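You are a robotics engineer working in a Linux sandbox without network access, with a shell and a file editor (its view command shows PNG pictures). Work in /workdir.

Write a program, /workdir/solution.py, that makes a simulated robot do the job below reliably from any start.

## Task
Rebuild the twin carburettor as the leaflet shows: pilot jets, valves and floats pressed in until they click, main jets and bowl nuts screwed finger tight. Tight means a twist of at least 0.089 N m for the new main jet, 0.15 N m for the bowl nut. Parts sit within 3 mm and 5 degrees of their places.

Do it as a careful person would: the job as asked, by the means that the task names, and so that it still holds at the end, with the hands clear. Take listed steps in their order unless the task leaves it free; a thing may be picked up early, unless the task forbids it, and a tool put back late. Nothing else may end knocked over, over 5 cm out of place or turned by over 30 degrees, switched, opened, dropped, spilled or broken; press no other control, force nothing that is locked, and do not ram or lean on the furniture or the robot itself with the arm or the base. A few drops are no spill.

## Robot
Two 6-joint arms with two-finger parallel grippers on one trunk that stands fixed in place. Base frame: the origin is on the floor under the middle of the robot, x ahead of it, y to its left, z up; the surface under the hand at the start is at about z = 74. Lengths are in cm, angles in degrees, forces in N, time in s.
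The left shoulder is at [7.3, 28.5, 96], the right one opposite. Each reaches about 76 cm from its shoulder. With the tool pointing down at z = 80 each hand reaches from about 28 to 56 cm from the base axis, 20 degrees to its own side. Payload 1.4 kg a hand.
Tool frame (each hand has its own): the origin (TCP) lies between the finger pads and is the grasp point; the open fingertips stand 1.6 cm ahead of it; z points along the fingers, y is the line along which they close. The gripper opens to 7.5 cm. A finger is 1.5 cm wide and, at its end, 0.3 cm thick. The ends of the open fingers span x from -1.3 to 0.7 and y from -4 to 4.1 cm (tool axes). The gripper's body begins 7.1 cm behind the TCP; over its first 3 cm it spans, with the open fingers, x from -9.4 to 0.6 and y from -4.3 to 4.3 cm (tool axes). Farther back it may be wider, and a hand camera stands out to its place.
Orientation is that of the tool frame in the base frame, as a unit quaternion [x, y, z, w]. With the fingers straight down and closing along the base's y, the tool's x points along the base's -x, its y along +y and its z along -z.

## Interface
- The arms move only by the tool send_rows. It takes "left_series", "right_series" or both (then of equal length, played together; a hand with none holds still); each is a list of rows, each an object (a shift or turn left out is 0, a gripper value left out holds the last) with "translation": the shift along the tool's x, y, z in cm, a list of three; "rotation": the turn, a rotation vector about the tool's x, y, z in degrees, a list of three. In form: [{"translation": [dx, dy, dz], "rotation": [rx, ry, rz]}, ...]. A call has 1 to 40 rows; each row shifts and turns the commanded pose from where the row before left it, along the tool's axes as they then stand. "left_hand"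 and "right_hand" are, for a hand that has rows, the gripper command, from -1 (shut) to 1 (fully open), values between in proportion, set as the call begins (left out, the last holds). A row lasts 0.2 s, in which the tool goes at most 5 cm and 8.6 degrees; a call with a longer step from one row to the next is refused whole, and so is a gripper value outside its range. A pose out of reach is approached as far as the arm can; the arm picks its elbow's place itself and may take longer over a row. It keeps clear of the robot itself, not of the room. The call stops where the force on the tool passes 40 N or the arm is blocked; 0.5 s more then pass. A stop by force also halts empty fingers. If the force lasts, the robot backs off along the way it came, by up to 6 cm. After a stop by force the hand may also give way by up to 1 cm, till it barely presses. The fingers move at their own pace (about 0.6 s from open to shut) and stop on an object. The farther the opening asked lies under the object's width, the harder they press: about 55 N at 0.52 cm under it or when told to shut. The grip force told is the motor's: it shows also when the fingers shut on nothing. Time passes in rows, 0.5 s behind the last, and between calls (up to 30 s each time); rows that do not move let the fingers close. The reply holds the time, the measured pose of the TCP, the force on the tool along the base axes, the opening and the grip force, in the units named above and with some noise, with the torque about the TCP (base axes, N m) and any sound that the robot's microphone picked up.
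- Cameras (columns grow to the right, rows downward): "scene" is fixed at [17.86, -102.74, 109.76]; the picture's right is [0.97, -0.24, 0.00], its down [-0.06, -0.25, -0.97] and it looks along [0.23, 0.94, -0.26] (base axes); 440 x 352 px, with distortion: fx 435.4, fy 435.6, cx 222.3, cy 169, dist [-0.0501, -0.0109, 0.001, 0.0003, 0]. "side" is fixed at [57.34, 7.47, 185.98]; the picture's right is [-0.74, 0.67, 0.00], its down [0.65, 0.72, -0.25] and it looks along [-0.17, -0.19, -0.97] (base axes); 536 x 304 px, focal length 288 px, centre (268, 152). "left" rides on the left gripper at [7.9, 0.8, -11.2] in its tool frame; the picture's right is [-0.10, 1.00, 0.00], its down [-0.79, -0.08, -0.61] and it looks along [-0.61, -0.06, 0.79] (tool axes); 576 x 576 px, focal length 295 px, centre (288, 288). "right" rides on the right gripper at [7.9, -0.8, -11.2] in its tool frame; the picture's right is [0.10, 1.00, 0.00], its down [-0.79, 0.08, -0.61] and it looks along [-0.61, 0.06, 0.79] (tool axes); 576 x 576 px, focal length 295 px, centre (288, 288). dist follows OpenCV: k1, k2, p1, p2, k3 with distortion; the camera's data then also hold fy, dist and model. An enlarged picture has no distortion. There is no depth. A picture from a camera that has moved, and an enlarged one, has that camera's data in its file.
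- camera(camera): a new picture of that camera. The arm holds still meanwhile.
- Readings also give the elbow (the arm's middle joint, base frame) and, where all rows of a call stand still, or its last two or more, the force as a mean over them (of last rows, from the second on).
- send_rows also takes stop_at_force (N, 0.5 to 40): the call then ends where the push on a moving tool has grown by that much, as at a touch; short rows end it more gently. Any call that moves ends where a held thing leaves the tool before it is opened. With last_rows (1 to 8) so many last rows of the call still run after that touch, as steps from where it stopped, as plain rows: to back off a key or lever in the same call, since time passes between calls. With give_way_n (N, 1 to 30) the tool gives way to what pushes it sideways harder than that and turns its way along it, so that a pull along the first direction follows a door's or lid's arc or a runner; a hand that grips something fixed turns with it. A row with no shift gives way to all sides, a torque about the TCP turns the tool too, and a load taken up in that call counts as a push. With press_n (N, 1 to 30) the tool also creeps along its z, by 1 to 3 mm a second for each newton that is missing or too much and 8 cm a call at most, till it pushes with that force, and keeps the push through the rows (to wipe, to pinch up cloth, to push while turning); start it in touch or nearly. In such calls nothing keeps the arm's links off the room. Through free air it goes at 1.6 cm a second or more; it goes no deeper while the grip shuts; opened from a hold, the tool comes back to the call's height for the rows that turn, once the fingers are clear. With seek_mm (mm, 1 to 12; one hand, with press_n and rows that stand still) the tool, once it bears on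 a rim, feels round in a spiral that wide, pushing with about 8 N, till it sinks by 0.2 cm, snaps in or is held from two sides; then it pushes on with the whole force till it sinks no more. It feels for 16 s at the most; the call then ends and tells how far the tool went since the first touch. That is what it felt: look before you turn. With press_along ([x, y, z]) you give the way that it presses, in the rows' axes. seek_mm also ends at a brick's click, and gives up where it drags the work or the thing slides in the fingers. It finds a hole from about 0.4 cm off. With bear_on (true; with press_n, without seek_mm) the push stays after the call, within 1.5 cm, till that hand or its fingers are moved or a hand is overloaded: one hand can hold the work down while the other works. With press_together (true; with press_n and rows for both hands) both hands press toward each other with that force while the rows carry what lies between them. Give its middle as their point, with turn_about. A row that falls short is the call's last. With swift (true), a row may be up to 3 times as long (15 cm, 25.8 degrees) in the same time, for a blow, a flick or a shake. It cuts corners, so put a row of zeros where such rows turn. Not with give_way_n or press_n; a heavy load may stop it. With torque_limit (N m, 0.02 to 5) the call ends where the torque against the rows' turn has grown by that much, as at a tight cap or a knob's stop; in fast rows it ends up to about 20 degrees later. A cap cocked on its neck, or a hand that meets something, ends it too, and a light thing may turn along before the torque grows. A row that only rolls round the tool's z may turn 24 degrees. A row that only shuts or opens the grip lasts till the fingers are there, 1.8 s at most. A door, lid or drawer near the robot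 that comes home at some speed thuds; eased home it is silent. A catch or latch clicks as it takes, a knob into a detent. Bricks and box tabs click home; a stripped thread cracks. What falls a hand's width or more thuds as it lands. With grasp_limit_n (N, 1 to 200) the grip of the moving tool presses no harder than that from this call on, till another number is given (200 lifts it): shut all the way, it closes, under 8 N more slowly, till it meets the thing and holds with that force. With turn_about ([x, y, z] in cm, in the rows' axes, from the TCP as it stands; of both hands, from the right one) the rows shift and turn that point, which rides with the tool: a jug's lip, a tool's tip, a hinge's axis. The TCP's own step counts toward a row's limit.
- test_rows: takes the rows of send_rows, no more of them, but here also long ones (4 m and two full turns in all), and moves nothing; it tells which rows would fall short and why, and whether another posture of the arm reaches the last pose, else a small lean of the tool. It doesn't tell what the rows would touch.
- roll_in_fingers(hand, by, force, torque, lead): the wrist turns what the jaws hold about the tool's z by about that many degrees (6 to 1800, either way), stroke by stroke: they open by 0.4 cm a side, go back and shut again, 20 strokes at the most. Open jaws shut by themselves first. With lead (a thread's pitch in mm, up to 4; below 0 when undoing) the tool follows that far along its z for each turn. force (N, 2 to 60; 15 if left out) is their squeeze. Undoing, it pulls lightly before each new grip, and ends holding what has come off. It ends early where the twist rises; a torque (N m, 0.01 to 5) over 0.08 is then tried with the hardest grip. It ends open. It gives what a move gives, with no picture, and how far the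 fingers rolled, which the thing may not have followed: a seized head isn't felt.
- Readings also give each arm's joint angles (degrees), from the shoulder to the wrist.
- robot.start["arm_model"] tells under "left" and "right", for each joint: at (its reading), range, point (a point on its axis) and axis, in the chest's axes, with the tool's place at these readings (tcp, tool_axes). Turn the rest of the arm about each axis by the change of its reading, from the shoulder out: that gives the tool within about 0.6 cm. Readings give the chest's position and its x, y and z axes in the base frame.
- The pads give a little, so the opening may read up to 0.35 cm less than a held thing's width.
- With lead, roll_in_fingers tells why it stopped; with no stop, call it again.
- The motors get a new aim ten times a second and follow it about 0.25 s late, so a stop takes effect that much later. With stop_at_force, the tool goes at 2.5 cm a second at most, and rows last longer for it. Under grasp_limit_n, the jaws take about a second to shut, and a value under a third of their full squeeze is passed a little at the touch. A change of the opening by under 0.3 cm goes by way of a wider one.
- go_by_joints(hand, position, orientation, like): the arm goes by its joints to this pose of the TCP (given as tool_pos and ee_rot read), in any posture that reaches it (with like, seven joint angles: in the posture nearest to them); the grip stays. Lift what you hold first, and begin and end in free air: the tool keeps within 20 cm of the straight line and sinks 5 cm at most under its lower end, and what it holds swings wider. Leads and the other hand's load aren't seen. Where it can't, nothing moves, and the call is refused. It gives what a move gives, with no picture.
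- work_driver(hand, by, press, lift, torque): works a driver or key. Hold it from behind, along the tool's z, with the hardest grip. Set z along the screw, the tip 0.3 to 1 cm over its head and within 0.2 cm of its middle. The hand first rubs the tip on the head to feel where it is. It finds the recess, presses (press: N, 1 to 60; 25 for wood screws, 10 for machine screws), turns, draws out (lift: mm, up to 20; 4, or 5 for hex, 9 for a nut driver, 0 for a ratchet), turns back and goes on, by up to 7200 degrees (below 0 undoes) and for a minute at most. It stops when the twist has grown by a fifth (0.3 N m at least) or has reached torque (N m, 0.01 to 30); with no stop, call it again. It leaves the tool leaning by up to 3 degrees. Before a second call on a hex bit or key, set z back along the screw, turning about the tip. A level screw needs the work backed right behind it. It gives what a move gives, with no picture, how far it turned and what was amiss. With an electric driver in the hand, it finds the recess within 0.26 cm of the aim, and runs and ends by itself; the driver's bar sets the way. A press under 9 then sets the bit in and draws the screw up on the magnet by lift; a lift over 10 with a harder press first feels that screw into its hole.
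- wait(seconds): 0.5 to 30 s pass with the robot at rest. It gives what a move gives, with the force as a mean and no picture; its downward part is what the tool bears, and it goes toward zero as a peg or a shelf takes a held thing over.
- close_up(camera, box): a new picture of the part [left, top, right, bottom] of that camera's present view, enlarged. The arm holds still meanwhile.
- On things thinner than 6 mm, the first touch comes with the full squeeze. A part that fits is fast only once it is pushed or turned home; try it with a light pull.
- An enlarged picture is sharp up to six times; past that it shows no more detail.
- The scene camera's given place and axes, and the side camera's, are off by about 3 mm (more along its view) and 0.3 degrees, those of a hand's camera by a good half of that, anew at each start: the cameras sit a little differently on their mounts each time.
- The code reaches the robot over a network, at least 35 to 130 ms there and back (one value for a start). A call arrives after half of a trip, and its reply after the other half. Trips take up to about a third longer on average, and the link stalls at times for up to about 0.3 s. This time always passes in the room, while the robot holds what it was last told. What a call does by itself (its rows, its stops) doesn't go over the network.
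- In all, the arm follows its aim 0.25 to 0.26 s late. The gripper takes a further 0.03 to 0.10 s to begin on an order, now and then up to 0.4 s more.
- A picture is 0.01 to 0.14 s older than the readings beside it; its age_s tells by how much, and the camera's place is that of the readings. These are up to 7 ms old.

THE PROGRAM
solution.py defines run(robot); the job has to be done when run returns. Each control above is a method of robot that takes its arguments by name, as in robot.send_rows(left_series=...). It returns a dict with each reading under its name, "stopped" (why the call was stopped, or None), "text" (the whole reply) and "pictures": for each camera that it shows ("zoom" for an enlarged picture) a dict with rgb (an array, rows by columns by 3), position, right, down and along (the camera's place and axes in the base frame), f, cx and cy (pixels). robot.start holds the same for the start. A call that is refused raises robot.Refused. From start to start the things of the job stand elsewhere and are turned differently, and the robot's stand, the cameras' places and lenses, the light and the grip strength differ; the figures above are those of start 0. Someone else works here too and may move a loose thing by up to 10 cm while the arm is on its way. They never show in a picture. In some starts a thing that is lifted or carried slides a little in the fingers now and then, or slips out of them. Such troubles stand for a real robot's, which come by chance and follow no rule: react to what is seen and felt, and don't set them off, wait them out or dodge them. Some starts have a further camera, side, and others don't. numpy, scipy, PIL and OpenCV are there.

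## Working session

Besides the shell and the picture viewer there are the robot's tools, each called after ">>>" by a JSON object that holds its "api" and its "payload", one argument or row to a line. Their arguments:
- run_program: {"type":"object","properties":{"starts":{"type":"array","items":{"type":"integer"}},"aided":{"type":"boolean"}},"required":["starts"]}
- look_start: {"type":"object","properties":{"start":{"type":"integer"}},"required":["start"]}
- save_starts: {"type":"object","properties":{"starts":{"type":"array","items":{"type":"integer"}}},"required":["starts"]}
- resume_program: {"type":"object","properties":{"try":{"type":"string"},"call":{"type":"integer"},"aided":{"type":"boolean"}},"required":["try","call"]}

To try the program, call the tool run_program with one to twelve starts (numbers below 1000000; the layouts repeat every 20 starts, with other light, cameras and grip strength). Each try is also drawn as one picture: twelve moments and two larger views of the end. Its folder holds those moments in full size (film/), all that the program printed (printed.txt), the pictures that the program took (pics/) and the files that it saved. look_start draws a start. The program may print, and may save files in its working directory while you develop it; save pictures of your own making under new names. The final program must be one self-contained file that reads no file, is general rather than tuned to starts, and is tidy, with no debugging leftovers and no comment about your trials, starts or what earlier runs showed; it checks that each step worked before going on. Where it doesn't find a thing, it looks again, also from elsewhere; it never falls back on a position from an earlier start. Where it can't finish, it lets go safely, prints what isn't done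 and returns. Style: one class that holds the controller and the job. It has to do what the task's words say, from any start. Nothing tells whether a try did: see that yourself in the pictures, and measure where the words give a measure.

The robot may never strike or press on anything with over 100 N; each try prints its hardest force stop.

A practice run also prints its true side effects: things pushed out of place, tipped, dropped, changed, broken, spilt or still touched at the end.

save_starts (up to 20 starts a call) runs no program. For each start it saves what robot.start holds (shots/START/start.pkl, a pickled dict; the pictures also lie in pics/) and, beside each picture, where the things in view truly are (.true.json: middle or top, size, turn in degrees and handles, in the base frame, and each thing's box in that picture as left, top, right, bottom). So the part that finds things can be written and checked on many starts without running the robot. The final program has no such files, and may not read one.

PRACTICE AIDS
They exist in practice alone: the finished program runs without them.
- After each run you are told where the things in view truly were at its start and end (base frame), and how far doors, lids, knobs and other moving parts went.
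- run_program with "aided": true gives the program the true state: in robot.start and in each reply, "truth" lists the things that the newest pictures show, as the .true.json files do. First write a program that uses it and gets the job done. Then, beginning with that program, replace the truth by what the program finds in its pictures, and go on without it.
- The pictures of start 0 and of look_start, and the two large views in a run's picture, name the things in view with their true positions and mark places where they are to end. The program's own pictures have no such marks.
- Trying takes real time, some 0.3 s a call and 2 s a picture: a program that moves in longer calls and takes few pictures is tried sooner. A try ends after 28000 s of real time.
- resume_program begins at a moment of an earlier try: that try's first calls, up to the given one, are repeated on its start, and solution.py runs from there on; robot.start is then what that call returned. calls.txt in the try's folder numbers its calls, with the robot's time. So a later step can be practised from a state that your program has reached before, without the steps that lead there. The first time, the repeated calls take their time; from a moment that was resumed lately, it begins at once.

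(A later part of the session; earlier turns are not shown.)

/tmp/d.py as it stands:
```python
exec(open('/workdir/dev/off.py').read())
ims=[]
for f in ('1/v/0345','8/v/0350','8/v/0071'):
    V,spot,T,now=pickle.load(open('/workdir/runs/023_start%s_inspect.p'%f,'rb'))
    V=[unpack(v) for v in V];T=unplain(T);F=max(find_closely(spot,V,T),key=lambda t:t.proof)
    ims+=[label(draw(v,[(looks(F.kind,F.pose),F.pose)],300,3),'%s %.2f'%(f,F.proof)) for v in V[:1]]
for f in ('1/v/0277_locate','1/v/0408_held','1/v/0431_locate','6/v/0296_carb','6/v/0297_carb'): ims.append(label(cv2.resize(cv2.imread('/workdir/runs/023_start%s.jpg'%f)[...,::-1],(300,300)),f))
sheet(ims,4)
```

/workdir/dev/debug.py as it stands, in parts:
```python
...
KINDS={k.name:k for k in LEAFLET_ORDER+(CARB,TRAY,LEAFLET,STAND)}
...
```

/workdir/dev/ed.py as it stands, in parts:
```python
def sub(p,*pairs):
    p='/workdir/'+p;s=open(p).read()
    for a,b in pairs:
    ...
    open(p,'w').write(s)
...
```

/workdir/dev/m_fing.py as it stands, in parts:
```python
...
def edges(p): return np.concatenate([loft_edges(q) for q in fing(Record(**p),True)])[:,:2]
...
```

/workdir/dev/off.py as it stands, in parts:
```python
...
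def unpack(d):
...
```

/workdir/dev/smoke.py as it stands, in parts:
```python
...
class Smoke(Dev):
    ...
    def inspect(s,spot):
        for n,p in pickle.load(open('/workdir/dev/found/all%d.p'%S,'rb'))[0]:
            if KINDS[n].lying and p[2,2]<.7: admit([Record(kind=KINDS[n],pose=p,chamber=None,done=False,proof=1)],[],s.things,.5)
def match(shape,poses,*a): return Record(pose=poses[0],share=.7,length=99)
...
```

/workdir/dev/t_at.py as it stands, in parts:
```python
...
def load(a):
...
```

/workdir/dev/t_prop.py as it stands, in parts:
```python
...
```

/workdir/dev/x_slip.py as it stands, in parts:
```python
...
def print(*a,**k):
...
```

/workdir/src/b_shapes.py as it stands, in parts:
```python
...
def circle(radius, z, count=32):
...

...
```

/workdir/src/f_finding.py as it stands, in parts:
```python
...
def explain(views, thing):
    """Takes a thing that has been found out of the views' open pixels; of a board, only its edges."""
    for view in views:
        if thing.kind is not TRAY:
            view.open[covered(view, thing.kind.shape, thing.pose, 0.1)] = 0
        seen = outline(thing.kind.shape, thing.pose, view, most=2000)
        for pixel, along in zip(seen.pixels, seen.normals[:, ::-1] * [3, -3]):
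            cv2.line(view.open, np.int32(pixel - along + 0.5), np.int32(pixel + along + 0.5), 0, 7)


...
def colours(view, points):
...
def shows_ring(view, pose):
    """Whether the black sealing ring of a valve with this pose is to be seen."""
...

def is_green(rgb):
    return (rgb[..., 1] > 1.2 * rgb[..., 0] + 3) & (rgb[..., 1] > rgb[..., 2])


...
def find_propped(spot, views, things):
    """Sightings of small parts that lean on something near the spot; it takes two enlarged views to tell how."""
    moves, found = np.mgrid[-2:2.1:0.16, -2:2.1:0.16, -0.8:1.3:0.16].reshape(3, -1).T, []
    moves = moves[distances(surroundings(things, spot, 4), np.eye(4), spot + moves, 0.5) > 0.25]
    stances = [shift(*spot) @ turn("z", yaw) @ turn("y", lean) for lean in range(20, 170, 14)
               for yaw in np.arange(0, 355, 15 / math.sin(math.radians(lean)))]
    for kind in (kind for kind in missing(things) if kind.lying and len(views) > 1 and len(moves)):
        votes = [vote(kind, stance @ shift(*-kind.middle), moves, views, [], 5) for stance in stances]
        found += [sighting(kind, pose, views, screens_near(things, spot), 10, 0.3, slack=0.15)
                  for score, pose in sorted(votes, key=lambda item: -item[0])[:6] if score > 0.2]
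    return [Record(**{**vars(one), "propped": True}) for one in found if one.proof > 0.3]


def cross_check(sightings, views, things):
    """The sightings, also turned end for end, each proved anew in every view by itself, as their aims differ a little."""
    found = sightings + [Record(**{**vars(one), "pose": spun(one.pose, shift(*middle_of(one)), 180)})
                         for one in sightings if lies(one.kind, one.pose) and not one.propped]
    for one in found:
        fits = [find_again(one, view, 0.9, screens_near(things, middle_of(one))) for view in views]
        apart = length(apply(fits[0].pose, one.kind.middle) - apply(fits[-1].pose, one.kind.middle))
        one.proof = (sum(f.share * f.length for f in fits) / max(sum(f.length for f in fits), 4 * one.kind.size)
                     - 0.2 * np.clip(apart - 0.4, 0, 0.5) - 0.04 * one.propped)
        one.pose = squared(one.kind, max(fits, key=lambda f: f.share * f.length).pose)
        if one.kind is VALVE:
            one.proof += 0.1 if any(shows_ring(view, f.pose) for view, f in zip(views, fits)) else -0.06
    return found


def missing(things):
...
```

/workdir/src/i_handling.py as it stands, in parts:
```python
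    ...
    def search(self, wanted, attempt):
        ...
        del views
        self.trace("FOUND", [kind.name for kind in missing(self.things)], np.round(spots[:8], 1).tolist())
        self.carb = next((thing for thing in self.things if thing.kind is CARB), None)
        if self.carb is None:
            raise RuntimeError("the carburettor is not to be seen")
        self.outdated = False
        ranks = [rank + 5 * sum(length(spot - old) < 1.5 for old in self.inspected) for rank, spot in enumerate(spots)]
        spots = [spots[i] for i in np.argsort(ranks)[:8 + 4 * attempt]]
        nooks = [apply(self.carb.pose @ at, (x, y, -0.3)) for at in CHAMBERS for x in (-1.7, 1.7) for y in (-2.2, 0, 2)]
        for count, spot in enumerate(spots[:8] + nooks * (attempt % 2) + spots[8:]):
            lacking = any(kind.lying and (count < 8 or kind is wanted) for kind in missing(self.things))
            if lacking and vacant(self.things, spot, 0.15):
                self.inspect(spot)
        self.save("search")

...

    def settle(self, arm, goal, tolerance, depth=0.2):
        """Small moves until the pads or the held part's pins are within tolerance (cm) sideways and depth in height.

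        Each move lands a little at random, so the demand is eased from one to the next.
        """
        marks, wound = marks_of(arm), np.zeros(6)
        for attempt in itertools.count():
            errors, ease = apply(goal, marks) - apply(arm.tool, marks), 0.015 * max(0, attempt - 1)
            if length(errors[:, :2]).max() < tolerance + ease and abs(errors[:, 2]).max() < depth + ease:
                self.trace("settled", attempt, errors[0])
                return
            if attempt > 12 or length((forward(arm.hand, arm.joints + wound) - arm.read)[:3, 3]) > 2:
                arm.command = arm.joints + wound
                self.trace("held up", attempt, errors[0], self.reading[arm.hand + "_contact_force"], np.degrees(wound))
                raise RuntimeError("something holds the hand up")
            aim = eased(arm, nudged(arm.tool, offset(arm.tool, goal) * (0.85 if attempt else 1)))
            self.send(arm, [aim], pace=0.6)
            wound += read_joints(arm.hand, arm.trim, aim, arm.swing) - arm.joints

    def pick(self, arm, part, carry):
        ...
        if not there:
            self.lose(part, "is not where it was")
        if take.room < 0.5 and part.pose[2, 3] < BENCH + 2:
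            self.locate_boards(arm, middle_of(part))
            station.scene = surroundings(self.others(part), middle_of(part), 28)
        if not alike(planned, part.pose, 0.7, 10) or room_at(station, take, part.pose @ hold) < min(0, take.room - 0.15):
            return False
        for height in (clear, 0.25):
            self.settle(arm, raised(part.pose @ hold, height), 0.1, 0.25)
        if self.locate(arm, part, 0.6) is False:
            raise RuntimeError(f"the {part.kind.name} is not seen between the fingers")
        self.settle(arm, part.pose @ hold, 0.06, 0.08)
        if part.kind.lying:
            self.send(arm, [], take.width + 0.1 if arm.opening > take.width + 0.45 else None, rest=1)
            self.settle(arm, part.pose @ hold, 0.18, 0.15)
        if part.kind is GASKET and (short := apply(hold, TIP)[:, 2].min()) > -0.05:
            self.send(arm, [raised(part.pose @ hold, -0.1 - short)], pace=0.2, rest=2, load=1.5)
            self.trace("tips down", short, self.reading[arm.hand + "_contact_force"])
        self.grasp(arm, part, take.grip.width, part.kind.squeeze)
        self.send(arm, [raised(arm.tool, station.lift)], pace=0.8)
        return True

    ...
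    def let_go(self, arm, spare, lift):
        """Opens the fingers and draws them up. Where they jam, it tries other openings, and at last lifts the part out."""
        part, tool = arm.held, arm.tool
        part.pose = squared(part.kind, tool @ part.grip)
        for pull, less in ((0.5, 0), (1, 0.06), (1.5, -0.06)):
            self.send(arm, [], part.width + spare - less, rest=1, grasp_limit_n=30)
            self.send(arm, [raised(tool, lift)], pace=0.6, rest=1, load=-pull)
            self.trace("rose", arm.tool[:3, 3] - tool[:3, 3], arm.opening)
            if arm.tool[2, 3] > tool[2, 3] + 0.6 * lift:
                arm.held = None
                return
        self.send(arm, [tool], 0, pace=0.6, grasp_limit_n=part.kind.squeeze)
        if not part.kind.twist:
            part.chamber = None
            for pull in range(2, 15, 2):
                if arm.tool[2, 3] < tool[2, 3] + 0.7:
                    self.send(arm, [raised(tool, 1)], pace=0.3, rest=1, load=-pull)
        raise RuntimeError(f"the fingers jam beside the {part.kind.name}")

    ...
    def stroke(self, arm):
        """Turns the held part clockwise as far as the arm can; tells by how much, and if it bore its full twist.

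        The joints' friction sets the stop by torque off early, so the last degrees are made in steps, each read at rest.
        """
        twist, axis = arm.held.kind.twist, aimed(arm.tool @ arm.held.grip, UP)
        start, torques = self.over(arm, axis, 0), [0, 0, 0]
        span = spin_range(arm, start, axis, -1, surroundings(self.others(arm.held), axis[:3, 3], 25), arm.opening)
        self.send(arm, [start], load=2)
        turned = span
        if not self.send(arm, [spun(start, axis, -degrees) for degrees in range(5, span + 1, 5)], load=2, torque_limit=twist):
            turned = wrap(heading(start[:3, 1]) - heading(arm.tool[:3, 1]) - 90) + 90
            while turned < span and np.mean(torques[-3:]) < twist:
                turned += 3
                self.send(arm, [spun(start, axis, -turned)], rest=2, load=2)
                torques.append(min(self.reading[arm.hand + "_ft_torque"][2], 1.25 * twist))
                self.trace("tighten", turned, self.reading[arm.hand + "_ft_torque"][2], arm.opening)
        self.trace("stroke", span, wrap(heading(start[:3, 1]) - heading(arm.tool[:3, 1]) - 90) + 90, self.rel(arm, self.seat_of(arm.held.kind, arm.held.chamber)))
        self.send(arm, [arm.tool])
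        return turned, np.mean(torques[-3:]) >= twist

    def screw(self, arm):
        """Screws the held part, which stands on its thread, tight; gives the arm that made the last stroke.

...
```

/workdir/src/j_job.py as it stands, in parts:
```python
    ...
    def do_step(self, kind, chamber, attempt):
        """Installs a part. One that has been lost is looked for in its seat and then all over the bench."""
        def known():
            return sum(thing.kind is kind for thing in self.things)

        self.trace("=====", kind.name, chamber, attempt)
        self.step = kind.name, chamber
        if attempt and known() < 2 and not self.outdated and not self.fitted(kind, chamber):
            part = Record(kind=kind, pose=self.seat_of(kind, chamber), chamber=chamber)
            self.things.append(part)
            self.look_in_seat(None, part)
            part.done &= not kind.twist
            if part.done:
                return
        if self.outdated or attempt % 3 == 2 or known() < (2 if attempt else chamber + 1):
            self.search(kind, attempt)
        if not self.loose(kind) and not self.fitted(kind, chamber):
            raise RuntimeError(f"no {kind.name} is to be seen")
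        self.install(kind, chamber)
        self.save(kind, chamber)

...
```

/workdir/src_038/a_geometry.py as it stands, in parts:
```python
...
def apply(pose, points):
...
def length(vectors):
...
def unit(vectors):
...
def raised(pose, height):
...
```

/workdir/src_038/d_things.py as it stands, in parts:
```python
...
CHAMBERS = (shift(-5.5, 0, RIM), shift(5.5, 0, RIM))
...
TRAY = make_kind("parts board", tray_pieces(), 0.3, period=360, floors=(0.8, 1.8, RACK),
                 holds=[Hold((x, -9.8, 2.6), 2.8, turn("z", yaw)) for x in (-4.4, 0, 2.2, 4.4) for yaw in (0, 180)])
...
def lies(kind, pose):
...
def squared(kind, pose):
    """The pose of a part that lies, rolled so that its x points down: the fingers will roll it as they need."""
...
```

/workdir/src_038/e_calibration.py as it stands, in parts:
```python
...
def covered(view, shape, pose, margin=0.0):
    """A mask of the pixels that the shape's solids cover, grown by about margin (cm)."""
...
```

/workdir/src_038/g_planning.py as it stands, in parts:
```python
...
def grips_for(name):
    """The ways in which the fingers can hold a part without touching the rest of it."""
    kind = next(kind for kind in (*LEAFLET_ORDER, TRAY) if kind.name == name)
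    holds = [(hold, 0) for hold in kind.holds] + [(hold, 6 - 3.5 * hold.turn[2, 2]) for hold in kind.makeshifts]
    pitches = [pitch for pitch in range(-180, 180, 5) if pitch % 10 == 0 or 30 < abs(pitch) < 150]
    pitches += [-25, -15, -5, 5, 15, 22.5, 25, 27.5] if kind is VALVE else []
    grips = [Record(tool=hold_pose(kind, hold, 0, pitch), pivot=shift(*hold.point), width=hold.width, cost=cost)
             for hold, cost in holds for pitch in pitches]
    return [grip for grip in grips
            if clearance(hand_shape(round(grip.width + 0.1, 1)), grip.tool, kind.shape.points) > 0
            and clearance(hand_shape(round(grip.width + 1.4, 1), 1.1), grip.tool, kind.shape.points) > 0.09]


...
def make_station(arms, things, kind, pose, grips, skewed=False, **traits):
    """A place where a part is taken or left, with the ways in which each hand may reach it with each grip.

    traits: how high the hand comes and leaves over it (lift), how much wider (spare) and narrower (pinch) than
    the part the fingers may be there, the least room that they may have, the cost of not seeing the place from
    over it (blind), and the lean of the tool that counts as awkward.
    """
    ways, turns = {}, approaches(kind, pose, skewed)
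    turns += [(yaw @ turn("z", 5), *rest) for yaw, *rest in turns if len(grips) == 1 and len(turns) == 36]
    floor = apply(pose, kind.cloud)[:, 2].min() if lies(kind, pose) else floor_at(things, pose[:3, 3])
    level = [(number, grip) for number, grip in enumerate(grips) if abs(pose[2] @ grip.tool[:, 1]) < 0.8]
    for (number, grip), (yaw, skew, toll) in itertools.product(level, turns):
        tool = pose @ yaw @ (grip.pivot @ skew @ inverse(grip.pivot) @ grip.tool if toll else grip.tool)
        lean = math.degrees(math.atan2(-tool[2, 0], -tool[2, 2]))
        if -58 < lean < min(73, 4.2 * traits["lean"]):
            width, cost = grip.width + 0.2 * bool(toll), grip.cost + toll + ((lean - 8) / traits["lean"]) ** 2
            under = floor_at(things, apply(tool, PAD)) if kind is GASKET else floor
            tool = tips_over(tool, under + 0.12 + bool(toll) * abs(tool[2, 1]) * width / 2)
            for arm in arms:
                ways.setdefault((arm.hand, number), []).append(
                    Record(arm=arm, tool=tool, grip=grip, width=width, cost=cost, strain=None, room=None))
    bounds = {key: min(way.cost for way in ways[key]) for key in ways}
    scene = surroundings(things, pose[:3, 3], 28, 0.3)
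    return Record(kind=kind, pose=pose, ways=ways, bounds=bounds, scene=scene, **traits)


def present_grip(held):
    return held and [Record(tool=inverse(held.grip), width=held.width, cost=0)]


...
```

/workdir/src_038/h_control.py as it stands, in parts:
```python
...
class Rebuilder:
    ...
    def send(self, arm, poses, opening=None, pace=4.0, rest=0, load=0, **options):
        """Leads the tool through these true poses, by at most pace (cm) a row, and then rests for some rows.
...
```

```bash
cd /workdir; rm -f pics/m.jpg pics/m2.jpg; (timeout 560 python dev/t_prop.py '039:110:*' > /tmp/p1.txt 2>&1 &  OUT=/workdir/pics/m2.jpg timeout 560 python dev/t_prop.py '039:113:*' '039:107:*' > /tmp/p2.txt 2>&1; wait); cat /tmp/p1.txt /tmp/p2.txt | cut -c1-260
```

```text
039_start110/v/0058 [ 35.1 -41.1  77. ] 3.4s [] l nut 0.55 [ 35.1 -40.6  76. ] 180; l nut 0.52 [ 35.  -40.7  76. ] 179;
039_start110/v/0154 [ 35.4 -41.1  77. ] 7.7s [('l nut', [34.4, -41.5, 75.9], 180)] l nut 0.63 [ 35.1 -40.7  76. ] 180; l nut 0.61 [ 35.1 -40.7  75.9] 180;
039_start110/v/0213 [47.7  5.5 84.6] 1.3s [('valve', [48.8, 6.1, 85.2], 57)] valve 0.77 [48.4  7.3 85.1] 56; valve 0.23 [48.4  7.3 84.7] 146;
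039_start110/v/0345 [ 35.4 -41.1  77. ] 7.2s [] l nut 0.62 [ 35.1 -40.7  75.9] 180; l nut 0.57 [ 35.1 -40.7  75.9] 180;
039_start110/v/0394 [43.5  5.3 84.6] 3.2s [] valve 0.53 [43.9  6.7 84.7] 149; valve 0.17 [43.9  7.1 85.5] 34;
039_start110/v/0404 [47.7  5.5 84.6] 2.3s [('valve', [48.8, 6.1, 85.2], 57)] valve 0.75 [48.5  7.3 85. ] 56; valve 0.27 [48.3  7.3 84.8] 146;
039_start110/v/0522 [ 35.1 -41.1  77. ] 6.1s [('l nut', [34.4, -41.5, 75.9], 180)] l nut 0.63 [ 35.1 -40.7  75.9] 180; l nut 0.48 [ 35.1 -40.7  76. ] 180;
039_start110/v/0659 [ 35.1 -41.1  77. ] 6.2s [('l nut', [34.4, -41.5, 75.9], 180)] l nut 0.55 [ 35.1 -40.6  75.9] 180; l nut 0.51 [ 35.1 -40.7  76. ] 180;
039_start110/v/0726 [46.  -2.2 84.6] 1.8s [] valve 0.57 [45.  -4.1 84.4] 139; valve 0.44 [47.2 -3.6 85.4] 138;
039_start113/v/0223 [35.7 12.3 74.6] 2.8s [(' tube', [37.0, 11.6, 74.5], 86)]  tube 0.67 [36.2 11.7 74.4] 87;  tube 0.67 [36.3 11.6 74.3] 87;
039_start113/v/0337 [ 42.6 -13.8  74.6] 3.4s [(' tube', [43.1, -14.1, 74.9], 66)]  tube 0.62 [ 42.5 -13.9  74.9] 67;  tube 0.62 [ 42.6 -13.9  74.8] 68;
039_start113/v/0392 [41.4  3.2 84.6] 2.5s [(' tube', [42.1, 4.7, 85.7], 0)]  tube 0.66 [39.5  4.7 85.4] 150;  tube 0.58 [42.4  5.  86. ] 144;
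039_start113/v/0406 [41.7 -4.4 84.6] 4.0s []  tube 0.47 [41.9 -3.1 84.3] 85;  tube 0.46 [42.8 -6.1 85.5] 127;
039_start113/v/0518 [ 42.6 -12.9  74.6] 2.8s [(' tube', [43.1, -14.1, 74.9], 66)]  tube 0.58 [ 42.6 -13.9  74.9] 67;  tube 0.57 [ 42.6 -13.9  74.8] 69;
039_start113/v/0523 [42.3 21.9 75.4] 4.7s []  tube 0.50 [44.  20.  75.6] 114;  tube 0.33 [42.1 21.3 75.8] 100;
039_start113/v/0654 [ 42.6 -13.8  74.6] 2.7s [(' tube', [43.1, -14.1, 74.9], 66)]  tube 0.63 [ 42.6 -13.9  74.8] 68;  tube 0.63 [ 42.6 -13.9  74.9] 68;
039_start113/v/0705 [41.4  3.2 84.6] 2.7s [(' tube', [42.1, 4.7, 85.7], 0)]  tube 0.57 [39.1  4.8 86. ] 152;  tube 0.49 [39.1  4.7 86.2] 153;
039_start113/v/0719 [41.7 -4.4 84.6] 3.6s []  tube 0.48 [41.4 -3.2 84.4] 79;  tube 0.44 [42.8 -6.  85.4] 126;
039_start113/v/0883 [30.  10.8 74.6] 2.4s [('t jet', [30.5, 10.9, 74.4], 90)] t jet 0.67 [29.8 11.  74.4] 87; t jet 0.67 [29.8 11.  74.4] 87;
039_start113/v/0888 [ 42.3 -15.3  75.4] 2.7s [(' tube', [43.1, -14.1, 74.9], 66)]  tube 0.66 [ 42.5 -13.8  74.9] 67;  tube 0.55 [ 42.6 -13.8  74.8] 82;
039_start113/v/0908 [ 42.6 -13.5  74.6] 2.8s [(' tube', [43.1, -14.1, 74.9], 66)]  tube 0.64 [ 42.6 -13.9  74.9] 68;  tube 0.64 [ 42.6 -13.9  74.7] 69;
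039_start107/v/0146 [43.2  9.9 75.4] 2.9s [(' tube', [43.6, 9.5, 75.3], 86)]  tube 0.55 [43.3  9.7 74.9] 85;  tube 0.49 [43.3  9.7 75.1] 99;
039_start107/v/0279 [ 43.8 -17.7  76.2] 1.1s [(' tube', [45.9, -17.8, 74.5], 86)]  tube 0.64 [ 45.3 -17.5  74.5] 83;  tube 0.56 [ 45.1 -17.6  75. ] 98;
039_start107/v/0359 [ 46.5 -17.7  74.6] 2.8s [(' tube', [45.9, -17.8, 74.5], 86)]  tube 0.58 [ 45.3 -17.8  74.2] 80;  tube 0.57 [ 45.3 -17.7  74.5] 96;
039_start107/v/0545 [ 41.1 -30.3  75.4] 3.1s [('t jet', [42.1, -30.4, 75.2], 90)] t jet 0.63 [ 41.5 -30.2  75.1] 91; t jet 0.63 [ 41.5 -30.2  75.1] 91;
039_start107/v/0549 [ 45.9 -17.7  75.4] 2.4s [(' tube', [45.9, -17.8, 74.5], 86)]  tube 0.69 [ 45.3 -17.6  74.4] 84;  tube 0.69 [ 45.3 -17.7  74.3] 83;
039_start107/v/0700 [ 44.1 -18.   74.6] 2.5s [(' tube', [45.9, -17.8, 74.5], 86)]  tube 0.69 [ 45.4 -17.6  74.4] 83;  tube 0.68 [ 45.2 -17.7  74.4] 88;
039_start107/v/0823 [ 44.1 -17.7  74.6] 2.6s [(' tube', [45.9, -17.8, 74.5], 86)]  tube 0.70 [ 45.4 -17.6  74.4] 84;  tube 0.69 [ 45.4 -17.6  74.4] 84;
```

View /workdir/pics/m2.jpg

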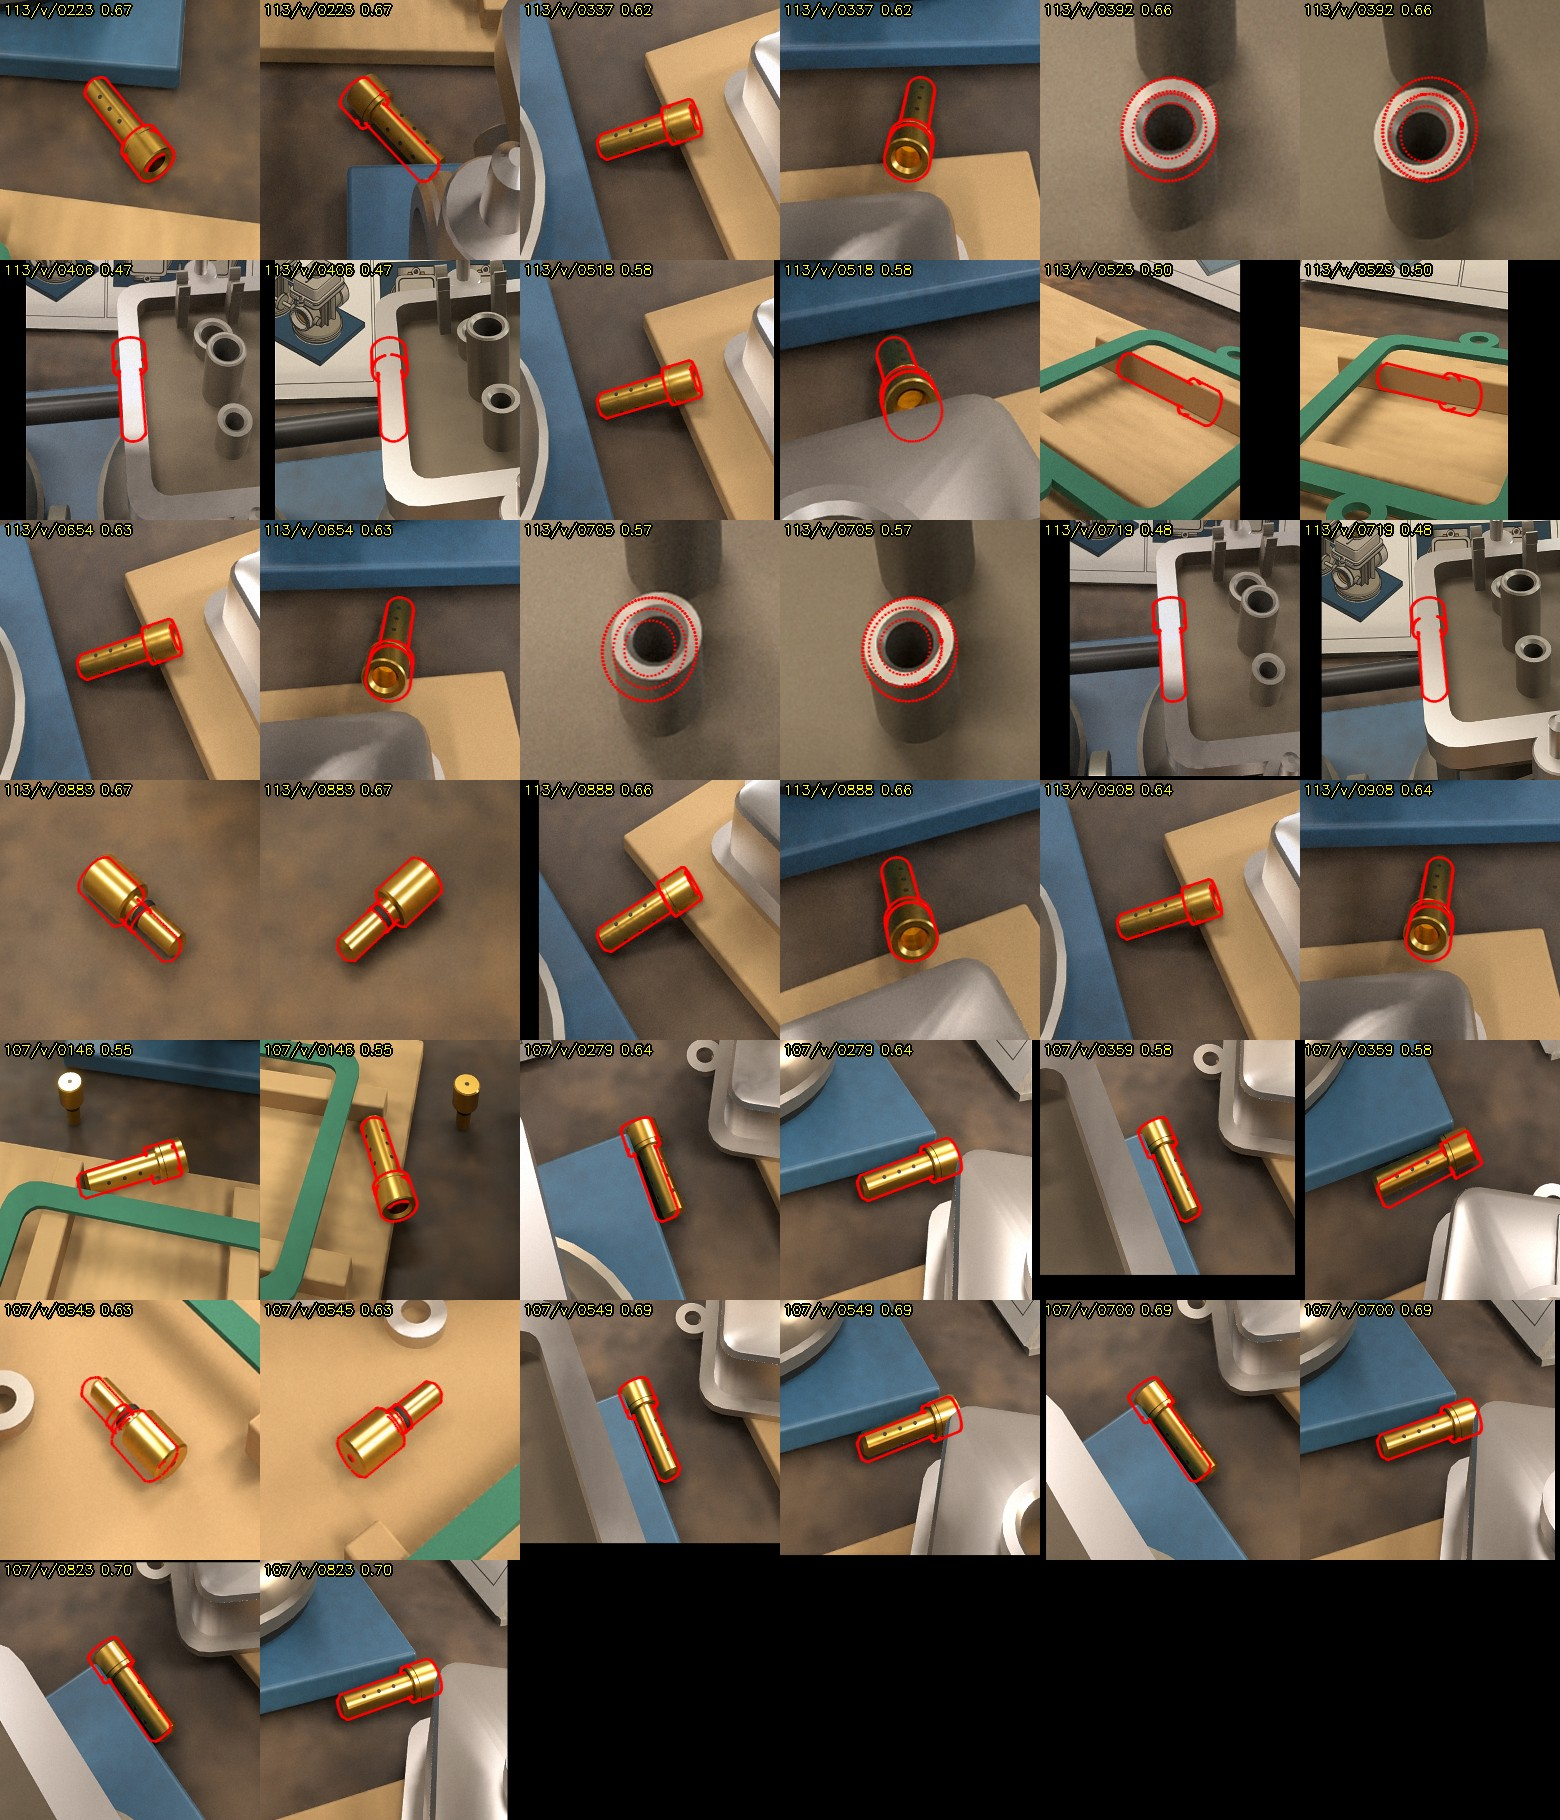

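```bash
cd /workdir; cat > dev/t_brass.py <<'E'
exec(open('/workdir/dev/off.py').read())
R=collections.defaultdict(list)
for f in sorted(glob.glob('/workdir/runs/03[4-9]_start*/v/*_locate.p'))[::3]:
    v,before,pose,T,step=pickle.load(open(f,'rb'));k=KINDS[step[0]]
    if not k.lying: continue
    v=unpack(v)
    P=apply(pose,np.vstack([circle(.2,z,6) for z in np.linspace(.5,.95,6)*k.height]))
    c=colours(v,P);b=np.percentile(c[:,2]/(c[:,0]+1),30)
    carb=[t for t in T if t['kind']=='carburettor'][0]
    R[k.name,lies(k,pose)].append((round(b,2),f[14:]))
for k,x in R.items():
    x.sort();print(k,len(x),np.percentile([a for a,_ in x],[0,10,50,90,97,100]),x[-3:])
G=[]
for f in sorted(glob.glob('/workdir/runs/03[4-9]_start*/v/00*_carb.p'))[::3]:
    v,before,pose,T,step=pickle.load(open(f,'rb'));v=unpack(v)
    c=colours(v,apply(pose@CHAMBERS[step[1]],circle(.5,-.2,12)+[0,-1.8,0]));G.append(np.percentile(c[:,2]/(c[:,0]+1),30))
print(np.percentile(G,[0,3,10,50,90]))
E
python dev/t_brass.py
```

```text
('emulsion tube', np.False_) 67 [0.04 0.07 0.14 0.63 0.67 0.74] [(np.float64(0.67), '039_start113/v/0453_locate.p'), (np.float64(0.69), '039_start113/v/0280_locate.p'), (np.float64(0.74), '039_start113/v/0587_locate.p')]
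('pilot jet', np.False_) 75 [0.09 0.11 0.17 0.64 0.77 0.85] [(np.float64(0.77), '037_start72/v/0458_locate.p'), (np.float64(0.84), '037_start72/v/0318_locate.p'), (np.float64(0.85), '037_start72/v/0467_locate.p')]
('float valve', np.False_) 99 [0.01 0.42 0.61 0.78 0.89 0.91] [(np.float64(0.9), '038_start85/v/0386_locate.p'), (np.float64(0.91), '034_start40/v/0628_locate.p'), (np.float64(0.91), '039_start100/v/0092_locate.p')]
('float valve', np.True_) 12 [0.44 0.48 0.57 0.8  0.84 0.86] [(np.float64(0.73), '034_start40/v/0506_locate.p'), (np.float64(0.81), '037_start64/v/0549_locate.p'), (np.float64(0.86), '038_start64/v/0447_locate.p')]
('main jet', np.False_) 258 [0.08 0.13 0.19 0.27 0.29 0.42] [(np.float64(0.31), '038_start85/v/0545_locate.p'), (np.float64(0.34), '037_start63/v/0823_locate.p'), (np.float64(0.42), '037_start65/v/0497_locate.p')]
('bowl nut', np.False_) 219 [0.05 0.11 0.17 0.23 0.3  0.35] [(np.float64(0.34), '034_start54/v/1296_locate.p'), (np.float64(0.34), '034_start54/v/1593_locate.p'), (np.float64(0.35), '034_start54/v/1602_locate.p')]
('bowl nut', np.True_) 11 [0.1  0.13 0.25 0.32 0.46 0.52] [(np.float64(0.28), '039_start118/v/0990_locate.p'), (np.float64(0.32), '034_start40/v/1331_locate.p'), (np.float64(0.52), '039_start118/v/1087_locate.p')]
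('emulsion tube', np.True_) 5 [0.21 0.22 0.27 0.28 0.28 0.28] [(np.float64(0.27), '034_start46/v/0089_locate.p'), (np.float64(0.27), '039_start107/v/0361_locate.p'), (np.float64(0.28), '037_start66/v/0093_locate.p')]
('pilot jet', np.True_) 13 [0.08 0.09 0.21 0.26 0.27 0.28] [(np.float64(0.26), '037_start66/v/0525_locate.p'), (np.float64(0.26), '039_start113/v/0919_locate.p'), (np.float64(0.28), '037_start72/v/0146_locate.p')]
('main jet', np.True_) 2 [0.26 0.26 0.26 0.26 0.26 0.26] [(np.float64(0.26), '037_start77/v/1531_locate.p'), (np.float64(0.26), '037_start77/v/1562_locate.p')]
[0.59 0.59 0.61 0.66 0.77]
```

```bash
cd /workdir; grep -H -E "held up" runs/03[4-9]*/log.txt | cut -c1-170; grep -E "SETBACK|PLAN|DROP|GIVE|DONE|   at" runs/039_start107/log.txt | cut -c1-200
```

```text
runs/035_start44/log.txt:230 t454 held up 7 [-0.11 -0.1  -0.32] [0.2, 0.3, 0.2] [-2.29  4.5   2.03 -6.16 -0.78  3.05]
runs/037_start63/log.txt:1114 t1922 held up 2 [-0.42  1.54 -0.89] [-2.4, -1.3, 7.2] [ 1.    1.91 -0.52  2.4   5.35  1.58]
runs/037_start63/log.txt:1124 t1934 held up 3 [ 0.14  0.   -0.96] [-1.7, 1.5, 10.6] [ 0.06  2.73  1.31 -4.58  1.13  0.17]
runs/037_start64/log.txt:289 t560 held up 5 [ 0.09 -0.06 -0.42] [-0.6, -3.9, 10.7] [ 0.45  1.87  0.96 -3.31 -3.71  0.42]
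runs/037_start64/log.txt:544 t1256 held up 6 [0.02 0.3  0.14] [6.2, -4.5, -4.7] [ 0.77 -1.45  0.42 -1.46  4.96 -1.23]
runs/037_start77/log.txt:1597 t3387 held up 2 [-0.09  0.17  0.47] [-3.1, -0.9, -0.4] [  0.56  20.15 -39.31  27.95  -0.76   0.3 ]
runs/038_start64/log.txt:153 t273 held up 3 [-0.18 -0.24 -0.76] [-0.6, 0.0, 0.2] [-2.26  4.53  2.   -6.59 -0.27  1.5 ]
runs/038_start69/log.txt:889 t1448 held up 1 [-0.74  0.25 -2.07] [-2.7, 2.1, 4.5] [-0.1   1.08 -0.    3.59  0.79  0.95]
runs/038_start69/log.txt:951 t1574 held up 1 [-0.75  0.36 -1.99] [0.7, 1.9, 2.4] [0.03 1.11 0.23 2.83 0.77 0.88]
runs/038_start92/log.txt:432 t885 held up 3 [-0.37 -0.09 -0.67] [-1.5, -0.9, 7.2] [ 0.22  1.58  1.77 -0.78  0.12 -0.14]
runs/038_start92/log.txt:599 t1265 held up 4 [ 0.04 -0.1  -0.61] [0.2, -0.8, 10.0] [ 0.18  2.25  1.36 -2.26 -1.49  0.5 ]
runs/038_start92/log.txt:830 t1805 held up 4 [-0.1  -0.03 -0.59] [-2.4, -2.2, 10.7] [ 0.01  2.03  2.03 -2.8   0.28  0.2 ]
runs/038_start92/log.txt:1008 t2199 held up 4 [-0.12 -0.08 -0.57] [-2.0, -1.2, 10.2] [-0.1   2.1   1.75 -2.02 -0.09  0.64]
runs/038_start92/log.txt:1291 t2905 held up 4 [-0.06 -0.01 -0.59] [-2.0, -1.1, 9.1] [-0.15  2.56  0.95 -1.87  0.37 -0.12]
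runs/039_start101/log.txt:430 t875 held up 3 [-0.16  0.08 -0.65] [-3.0, -0.9, 8.0] [-0.13  1.65  1.36 -1.61  1.73  0.18]
runs/039_start107/log.txt:299 t610 held up 7 [-0.17  0.17  0.  ] [3.5, -2.3, 0.0] [ 1.27  0.28 -0.22  2.81  2.53 -0.22]
runs/039_start107/log.txt:374 t780 held up 7 [-0.12 -0.06 -0.29] [4.8, 0.1, 5.0] [ 0.3   1.75  0.62 -1.77 -2.68 -0.62]
runs/039_start107/log.txt:393 t814 held up 8 [-0.1  -0.03 -0.24] [-0.1, 0.2, 7.3] [ 0.53  1.32  1.82 -1.89 -2.95 -0.02]
54 t99 PLAN [31.6 10.6 76.4] up 1.00 [l 10/1.50>10/0.10 c4 @[40.4 -0.3 84.1]]
DROP ('emulsion tube', 0) [-0.01 -0.08  3.74]
71 t151 SETBACK dropped on purpose
   at left [40.5 -0.3 90.3] lean 10 [-40.  46. -38.  72.   6. -39.] op 0.0
146 t314 PLAN [43.2  9.7 75.2] up 0.06 [l 47/0.03>-40/-0.06 c26 @[40.4 -0.3 84. ]]
187 t384 DONE emulsion tube 0 cpu 107 [([41.0, -0.5, 85.7], 1), ([35.5, -25.1, 76.4], 0)]
187 t384 PLAN [ 34.8 -25.   76.4] up 1.00 [r 10/1.50>10/0.10 c4 @[ 40.5 -11.3  84.2]]
DROP ('emulsion tube', 1) [ 2.15 -0.23  3.45]
206 t409 SETBACK dropped on purpose
   at right [ 40.2 -13.4  90.2] lean 10 [ 25.  25.  -3.  64. -11.  68.] op 0.0
279 t560 PLAN [ 45.2 -17.7  74.6] up 0.02 [r 11/0.04>14/0.24 c18 @[ 34.7 -24.7  75.2]] [r -26/0.12>60/-0.03 c17 @[ 40.4 -11.3  84.1]]
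299 t610 SETBACK something holds the hand up
   at right [ 46.9 -17.6  74.7] lean 13 [17. 45.  3. 29. -8. 25.] op 2.48
359 t744 PLAN [ 45.3 -17.8  74.4] up 0.09 [r -19/-0.13>70/-0.01 c42 @[ 40.4 -11.3  84.1]]
374 t780 SETBACK something holds the hand up
   at right [ 46.5 -17.6  75. ] lean -19 [  8.  73. -44.  74.  20.  10.] op 1.59
377 t784 PLAN [ 45.2 -17.7  74.5] up 0.08 [r -19/0.01>70/-0.01 c40 @[ 40.4 -11.3  84.1]]
393 t814 SETBACK something holds the hand up
   at right [ 46.5 -17.6  75. ] lean -20 [  8.  74. -45.  74.  20.  10.] op 1.59
GIVE UP emulsion tube 1
396 t817 PLAN [45.6  7.4 75. ] up 1.00 [l 10/0.43>10/0.22 c4 @[38.6 -0.3 84.2]]
DROP ('pilot jet', 0) [0.21 0.   3.59]
415 t856 SETBACK dropped on purpose
   at left [38.6 -0.6 89.4] lean 11 [-44.  42. -28.  68.  -9.  47.] op 0.0
431 t885 PLAN [38.9  0.7 85.2] up 1.00 [r 10/0.12>10/0.22 c5 @[38.6 -0.3 84.2]]
457 t920 DONE pilot jet 0 cpu 276 [([39.2, -0.5, 85.3], 0)]
457 t920 PLAN [ 41.2 -42.   75.1] up 1.00 [r 10/0.73>10/0.25 c4 @[ 38.6 -11.3  84.2]]
DROP ('pilot jet', 1) [16.42  4.32 -0.01]
473 t942 SETBACK dropped on purpose
   at right [ 42.9 -27.7  86. ] lean 8 [  5.  27.   5.  49.   0. -16.] op 0.0
549 t1107 PLAN [ 41.6 -30.1  74.9] up -0.03 [r 42/-0.15>-50/1.01 c26 @[ 26.6 -35.2  77.4]] [r 10/1.36>10/0.25 c3 @[ 38.6 -11.3  84.2]]
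576 t1164 PLAN [ 26.6 -34.9  78.5] up 1.00 [r 10/1.40>10/0.25 c3 @[ 38.6 -11.3  84.2]]
608 t1199 DONE pilot jet 1 cpu 347 [([39.2, -0.5, 85.3], 0), ([39.2, -11.5, 85.3], 0)]
608 t1199 PLAN [22.3 20.6 74.8] up 1.00 [l 10/0.94>10/0.07 c6 @[42.1 -0.3 84. ]]
DROP ('float valve', 0) [-8.82 -6.46  3.78]
627 t1259 SETBACK dropped on purpose
   at left [35.8  8.5 89.2] lean 9 [-37.  24.   1.  55.  -4.  20.] op 0.0
700 t1420 PLAN [35.   9.4 75.6] up 1.00 [l 10/1.11>10/0.07 c6 @[42.1 -0.3 84. ]]
736 t1494 DONE float valve 0 cpu 466 [([42.7, -0.5, 84.8], 1), ([22.4, -29.2, 74.9], 0)]
736 t1494 PLAN [ 21.7 -29.   74.8] up 1.00 [r 10/0.72>10/0.11 c6 @[ 42.  -11.3  84.1]]
DROP ('float valve', 1) [10.46 -8.2   5.93]
751 t1529 SETBACK dropped on purpose
   at right [ 33.9 -21.5  91.5] lean 9 [ 20.   7.  18.  58.   4. -43.] op 0.0
823 t1678 PLAN [ 32.9 -22.6  75.6] up 1.00 [r 10/1.07>10/0.11 c5 @[ 42.1 -11.3  84. ]]
```

```bash
cd /workdir; cat > /tmp/e.py <<'E'
exec(open('/workdir/dev/ed.py').read())
sub('src/f_finding.py',
('''def is_green(rgb):''','''def shows_brass(view, kind, pose):
    heads = [circle(0.2, share * kind.height, 6) for share in np.linspace(0.5, 0.95, 6)]
    red, _, blue = colours(view, apply(pose, np.vstack(heads))).T
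    return np.mean(blue < 0.46 * red) > 0.25


def is_green(rgb):'''),
('''            one.proof += 0.1 if any(shows_ring(view, f.pose) for view, f in zip(views, fits)) else -0.06
''','''            one.proof += 0.1 if any(shows_ring(view, f.pose) for view, f in zip(views, fits)) else -0.06
        elif not any(shows_brass(view, one.kind, f.pose) for view, f in zip(views, fits)):
            one.proof -= 0.2
'''),
('''               for yaw in np.arange(0, 355, 15 / math.sin(math.radians(lean)))]
''','''               for yaw in np.arange(0, 355, 15 / math.sin(math.radians(lean)))]
    stances = [stance for stance in stances
               if any(abs(stance[:3, 2] @ unit(spot - view.pose[:3, 3])) < 0.85 for view in views)]
'''),
('''    """Takes a thing that has been found out of the views' open pixels; of a board, only its edges."""
    for view in views:
        if thing.kind is not TRAY:
            view.open[covered(view, thing.kind.shape, thing.pose, 0.1)] = 0
''','''    """Takes a thing that has been found out of the views' open pixels; of its floors, only the edges."""
    bulk = Record(hulls=[hull for hull in thing.kind.shape.hulls
                         if thing.kind is not TRAY and hull[:, 2].max() not in thing.kind.floors])
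    for view in views:
        view.open[covered(view, bulk, thing.pose, 0.1)] = 0
'''))
sub('src/g_planning.py',
('width=hold.width, cost=cost)','width=hold.width, cost=cost, leeway=0)'),
('width=held.width, cost=0)]','width=held.width, cost=0, leeway=10)]'),
('if -58 < lean < min(73, 4.2 * traits["lean"]):','if -58 - grip.leeway < lean < min(73, 4.2 * traits["lean"]) + grip.leeway:'))
sub('src/i_handling.py',
('for y in (-2.2, 0, 2)]','for y in (-2.2, 0, 2.2)]'),
('def settle(self, arm, goal, tolerance, depth=0.2):','def settle(self, arm, goal, tolerance, depth=0.2, enough=0.0):'),
('''so the demand is eased from one to the next.
''','''so the demand is eased from one to the next. Where something holds the
        hand up, it eases off, and goes on only if it is within enough (cm).
'''),
('''                raise RuntimeError("something holds the hand up")
''','''                self.send(arm, [arm.tool])
                if length(errors).max() < enough:
                    return
                raise RuntimeError("something holds the hand up")
'''),
('self.settle(arm, raised(part.pose @ hold, height), 0.1, 0.25)','self.settle(arm, raised(part.pose @ hold, height), 0.1, 0.25, enough=0.3)'),
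('self.settle(arm, part.pose @ hold, 0.06, 0.08)','self.settle(arm, part.pose @ hold, 0.06, 0.08, enough=0.33)'),
('self.settle(arm, part.pose @ hold, 0.18, 0.15)','self.settle(arm, part.pose @ hold, 0.18, 0.15, enough=0.36)'),
('part.pose = squared(part.kind, tool @ part.grip)','part.pose, part.propped = squared(part.kind, tool @ part.grip), False'))
sub('src/j_job.py',('chamber=chamber)','chamber=chamber, propped=False)'))
sub('dev/smoke.py',('done=False,proof=1','done=False,propped=False,proof=1'))
E
python /tmp/e.py; cat dev/t_find.py dev/t_spots.py dev/t_at.py; ls runs/039_start110/v/*survey* runs/039_start101/v/*survey*; grep -E "DROP|GIVE" runs/039_start110/log.txt
```

```text
exec(open('/workdir/dev/off.py').read())
def aligned(S,things):
    A=[];B=[]
    for g in things:
        if g.kind.name in('gasket','bowl','float'):
            A.append(min((t['centre'] for t in S.truth if NAMES.get(t['name']) is g.kind),key=lambda c:length(c-middle_of(g)))[:2]);B.append(middle_of(g)[:2])
    M=cv2.estimateAffinePartial2D(np.array(A),np.array(B))[0]
    return [Record(kind=NAMES[t['name']],c=np.r_[M@np.r_[t['centre'][:2],1],t['centre'][2]],tilt=t['tilt'],yaw=t['yaw']) for t in S.truth if t['name'] in NAMES and t['name']!='twin carburettor']
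for s in map(int,sys.argv[1:]):
    S=survey(s);things=[Record(kind=STAND,pose=np.eye(4),chamber=None)];t=time.time();[prepare(v) for v in S.views];P=find_things(S.views,things);T=aligned(S,things)
    o='%d %.0fs missing %s; min %s;'%(s,time.time()-t,[k.name for k in missing(things)],' '.join('%.0f'%(100*min([t.proof for t in things if t.kind is k]+[1])) for k in LEAFLET_ORDER))
    for t in things[5:]:
        if t.kind is not NUT and not any(g.kind is t.kind and length(g.c-middle_of(t))<.6 for g in T): o+=' extra %s %s %.2f;'%(t.kind.name,middle_of(t).round(),t.proof)
    for g in T:
        if not any(g.kind is t.kind and length(g.c-middle_of(t))<.6 for t in things): o+=' LOST %s rank %s;'%(g.kind.name,[i for i,p in enumerate(P) if length((p-g.c)[:2])<1.6])
    print(o,resource.getrusage(0).ru_maxrss//1024,flush=True)
    pickle.dump([(t.kind.name,t.pose) for t in things],open('/workdir/dev/found/%d.p'%s,'wb'))
exec(open('/workdir/dev/off.py').read())
for a in sys.argv[1:]:
    r,s,n=a.split(':');f=sorted(glob.glob('/workdir/runs/%s_start%s/v/*_survey.p'%(r,s)))[int(n)]
    V,T,truth,drops=pickle.load(open(f,'rb'));V=[unpack(v) for v in V];T=[t for t in unplain(T) if t.kind.seat is None or t.chamber is not None]
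    for v in V: prepare(v)
    spots=find_things(V,T);print(a,[k.name for k in missing(T)],len(spots))
    for t in truth:
        k=NAMES.get(t['name'])
        if k and k.lying and 70<t['centre'][2]<84 and not any(x.kind is k and length((middle_of(x)-t['centre'])[:2])<2 for x in T):
            print('  ',k.name,t['centre'],[(i,x.round(1)) for i,x in enumerate(spots) if length((x-t['centre'])[:2])<2.2])
# python dev/t_at.py RUN:START:CALL x y z radius [n] : cut-outs of a saved survey round a TRUE point
exec(open('/workdir/dev/off.py').read())
def load(a):
    r,s,n=a.split(':');V,T,truth,_=pickle.load(open('/workdir/runs/%s_start%s/v/%04d_survey.p'%(r,s,int(n)),'rb'));return [unpack(v) for v in V],unplain(T),truth
def mine(T,truth,p):
    c=[t for t in T if t.kind is CARB][0];t=[t for t in truth if t['name']=='twin carburettor'][0]
    return apply(c.pose@inverse(shift(*t['centre'][:2],74)@turn('z',t['yaw'])),p)
if __name__=='__main__' and sys.argv[0].endswith('t_at.py'):
  ims=[]
  for a in sys.argv[1:]:
    a,*x=a.split(',');x=list(map(float,x));V,T,truth=load(a);p=mine(T,truth,x[:3]);print(a,p,apply(inverse([t for t in T if t.kind is CARB][0].pose),p));n=0
    for i,v in sorted(enumerate(V),key=lambda iv:length(iv[1].pose[:3,3]-p)):
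        q=project(v,p)
        if q.min()>0 and q.max()<len(v.rgb) and not hidden(v.screens[0][0],v.tool,v.pose[:3,3],p[None])[0] and n<12:
            ims.append(label(np.ascontiguousarray(cv2.resize(cut_out(v,p,x[3]).rgb,(260,260),interpolation=cv2.INTER_CUBIC)[::-1,::-1]),'%s %d'%(a[4:],i)));n+=1
    ims+=[ims[0]*0]*(-len(ims)%6)
  sheet(ims,6)
runs/039_start101/v/0185_survey.p
runs/039_start101/v/0275_survey.p
runs/039_start101/v/0358_survey.p
runs/039_start101/v/0424_survey.p
runs/039_start101/v/0517_survey.p
runs/039_start101/v/0583_survey.p
runs/039_start101/v/0649_survey.p
runs/039_start101/v/0804_survey.p
runs/039_start101/v/0911_survey.p
runs/039_start110/v/0150_survey.p
runs/039_start110/v/0341_survey.p
runs/039_start110/v/0518_survey.p
runs/039_start110/v/0655_survey.p
DROP ('float valve', 0) [ 0.04 -0.01  1.14]
DROP ('float valve', 0) [ 2.52 -2.09  3.69]
GIVE UP float valve 0
```

```bash
cd /workdir; (python dev/t_spots.py 039:110:0 039:110:1 039:110:2 039:110:3 > /tmp/p0.txt 2>&1; python dev/t_find.py 0 1 2 3 4 5 6 7 > /tmp/p1.txt 2>&1 ) & python dev/t_find.py 8 9 10 11 12 13 14 15 16 17 18 19 > /tmp/p2.txt 2>&1; wait; cat /tmp/p0.txt /tmp/p1.txt /tmp/p2.txt
```

```text
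039:110:0 ['bowl nut', 'float valve'] 28
   bowl nut [34.4, -41.5, 75.9] [(0, array([ 35.4, -41.1,  77. ]))]
039:110:1 ['bowl nut', 'float valve'] 33
   float valve [41.9, -0.1, 75.7] [(1, array([40.8,  0.9, 75.4]))]
039:110:2 ['bowl nut', 'float valve'] 26
   float valve [41.9, -0.1, 75.7] [(2, array([40.8,  0.6, 75.4]))]
   bowl nut [34.4, -41.5, 75.9] [(1, array([ 35.1, -41.1,  77. ]))]
039:110:3 ['bowl nut', 'float valve'] 28
   float valve [41.9, -0.1, 75.7] []
   bowl nut [34.4, -41.5, 75.9] [(0, array([ 35.1, -41.1,  77. ]))]
0 21s missing []; min 60 64 58 60 68 73 62 64; 236
1 23s missing []; min 62 70 62 59 66 77 63 69; 252
2 22s missing []; min 58 68 65 58 66 74 60 68; 255
3 21s missing []; min 59 65 63 62 70 75 62 59; 255
4 28s missing ['pilot jet']; min 63 71 55 63 67 76 66 69; LOST pilot jet rank [1]; 255
5 22s missing []; min 65 70 63 62 65 79 65 69; 255
6 29s missing ['emulsion tube']; min 58 69 60 60 67 73 54 68; LOST emulsion tube rank [1, 3]; 255
7 22s missing []; min 65 69 64 61 70 77 65 68; 255
8 29s missing ['float valve']; min 60 66 65 58 63 76 61 66; LOST float valve rank [4]; 238
9 22s missing []; min 59 68 62 58 64 75 61 64; 251
10 31s missing ['bowl nut']; min 53 66 59 57 62 75 57 65; 252
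11 26s missing ['float valve']; min 57 64 65 62 63 76 60 69; LOST float valve rank [1]; 254
12 27s missing ['pilot jet']; min 63 73 65 64 67 78 68 63; LOST pilot jet rank [0]; 254
13 22s missing []; min 57 69 61 58 61 74 59 68; 254
14 24s missing []; min 59 68 60 60 64 73 56 66; 254
15 37s missing ['bowl nut', 'float valve']; min 64 64 63 60 68 76 63 66; LOST float valve rank [3]; 254
16 28s missing ['float valve']; min 62 54 64 55 58 72 57 56; LOST float valve rank [1]; 254
17 27s missing ['float valve']; min 58 71 65 64 70 76 65 67; LOST float valve rank [1]; 255
18 22s missing []; min 67 65 54 62 68 74 57 63; 255
19 53s missing ['bowl nut', 'float valve', 'pilot jet', 'emulsion tube']; min 62 70 63 58 62 70 60 61; LOST emulsion tube rank [0]; LOST pilot jet rank [4]; LOST float valve rank [2]; 255
```

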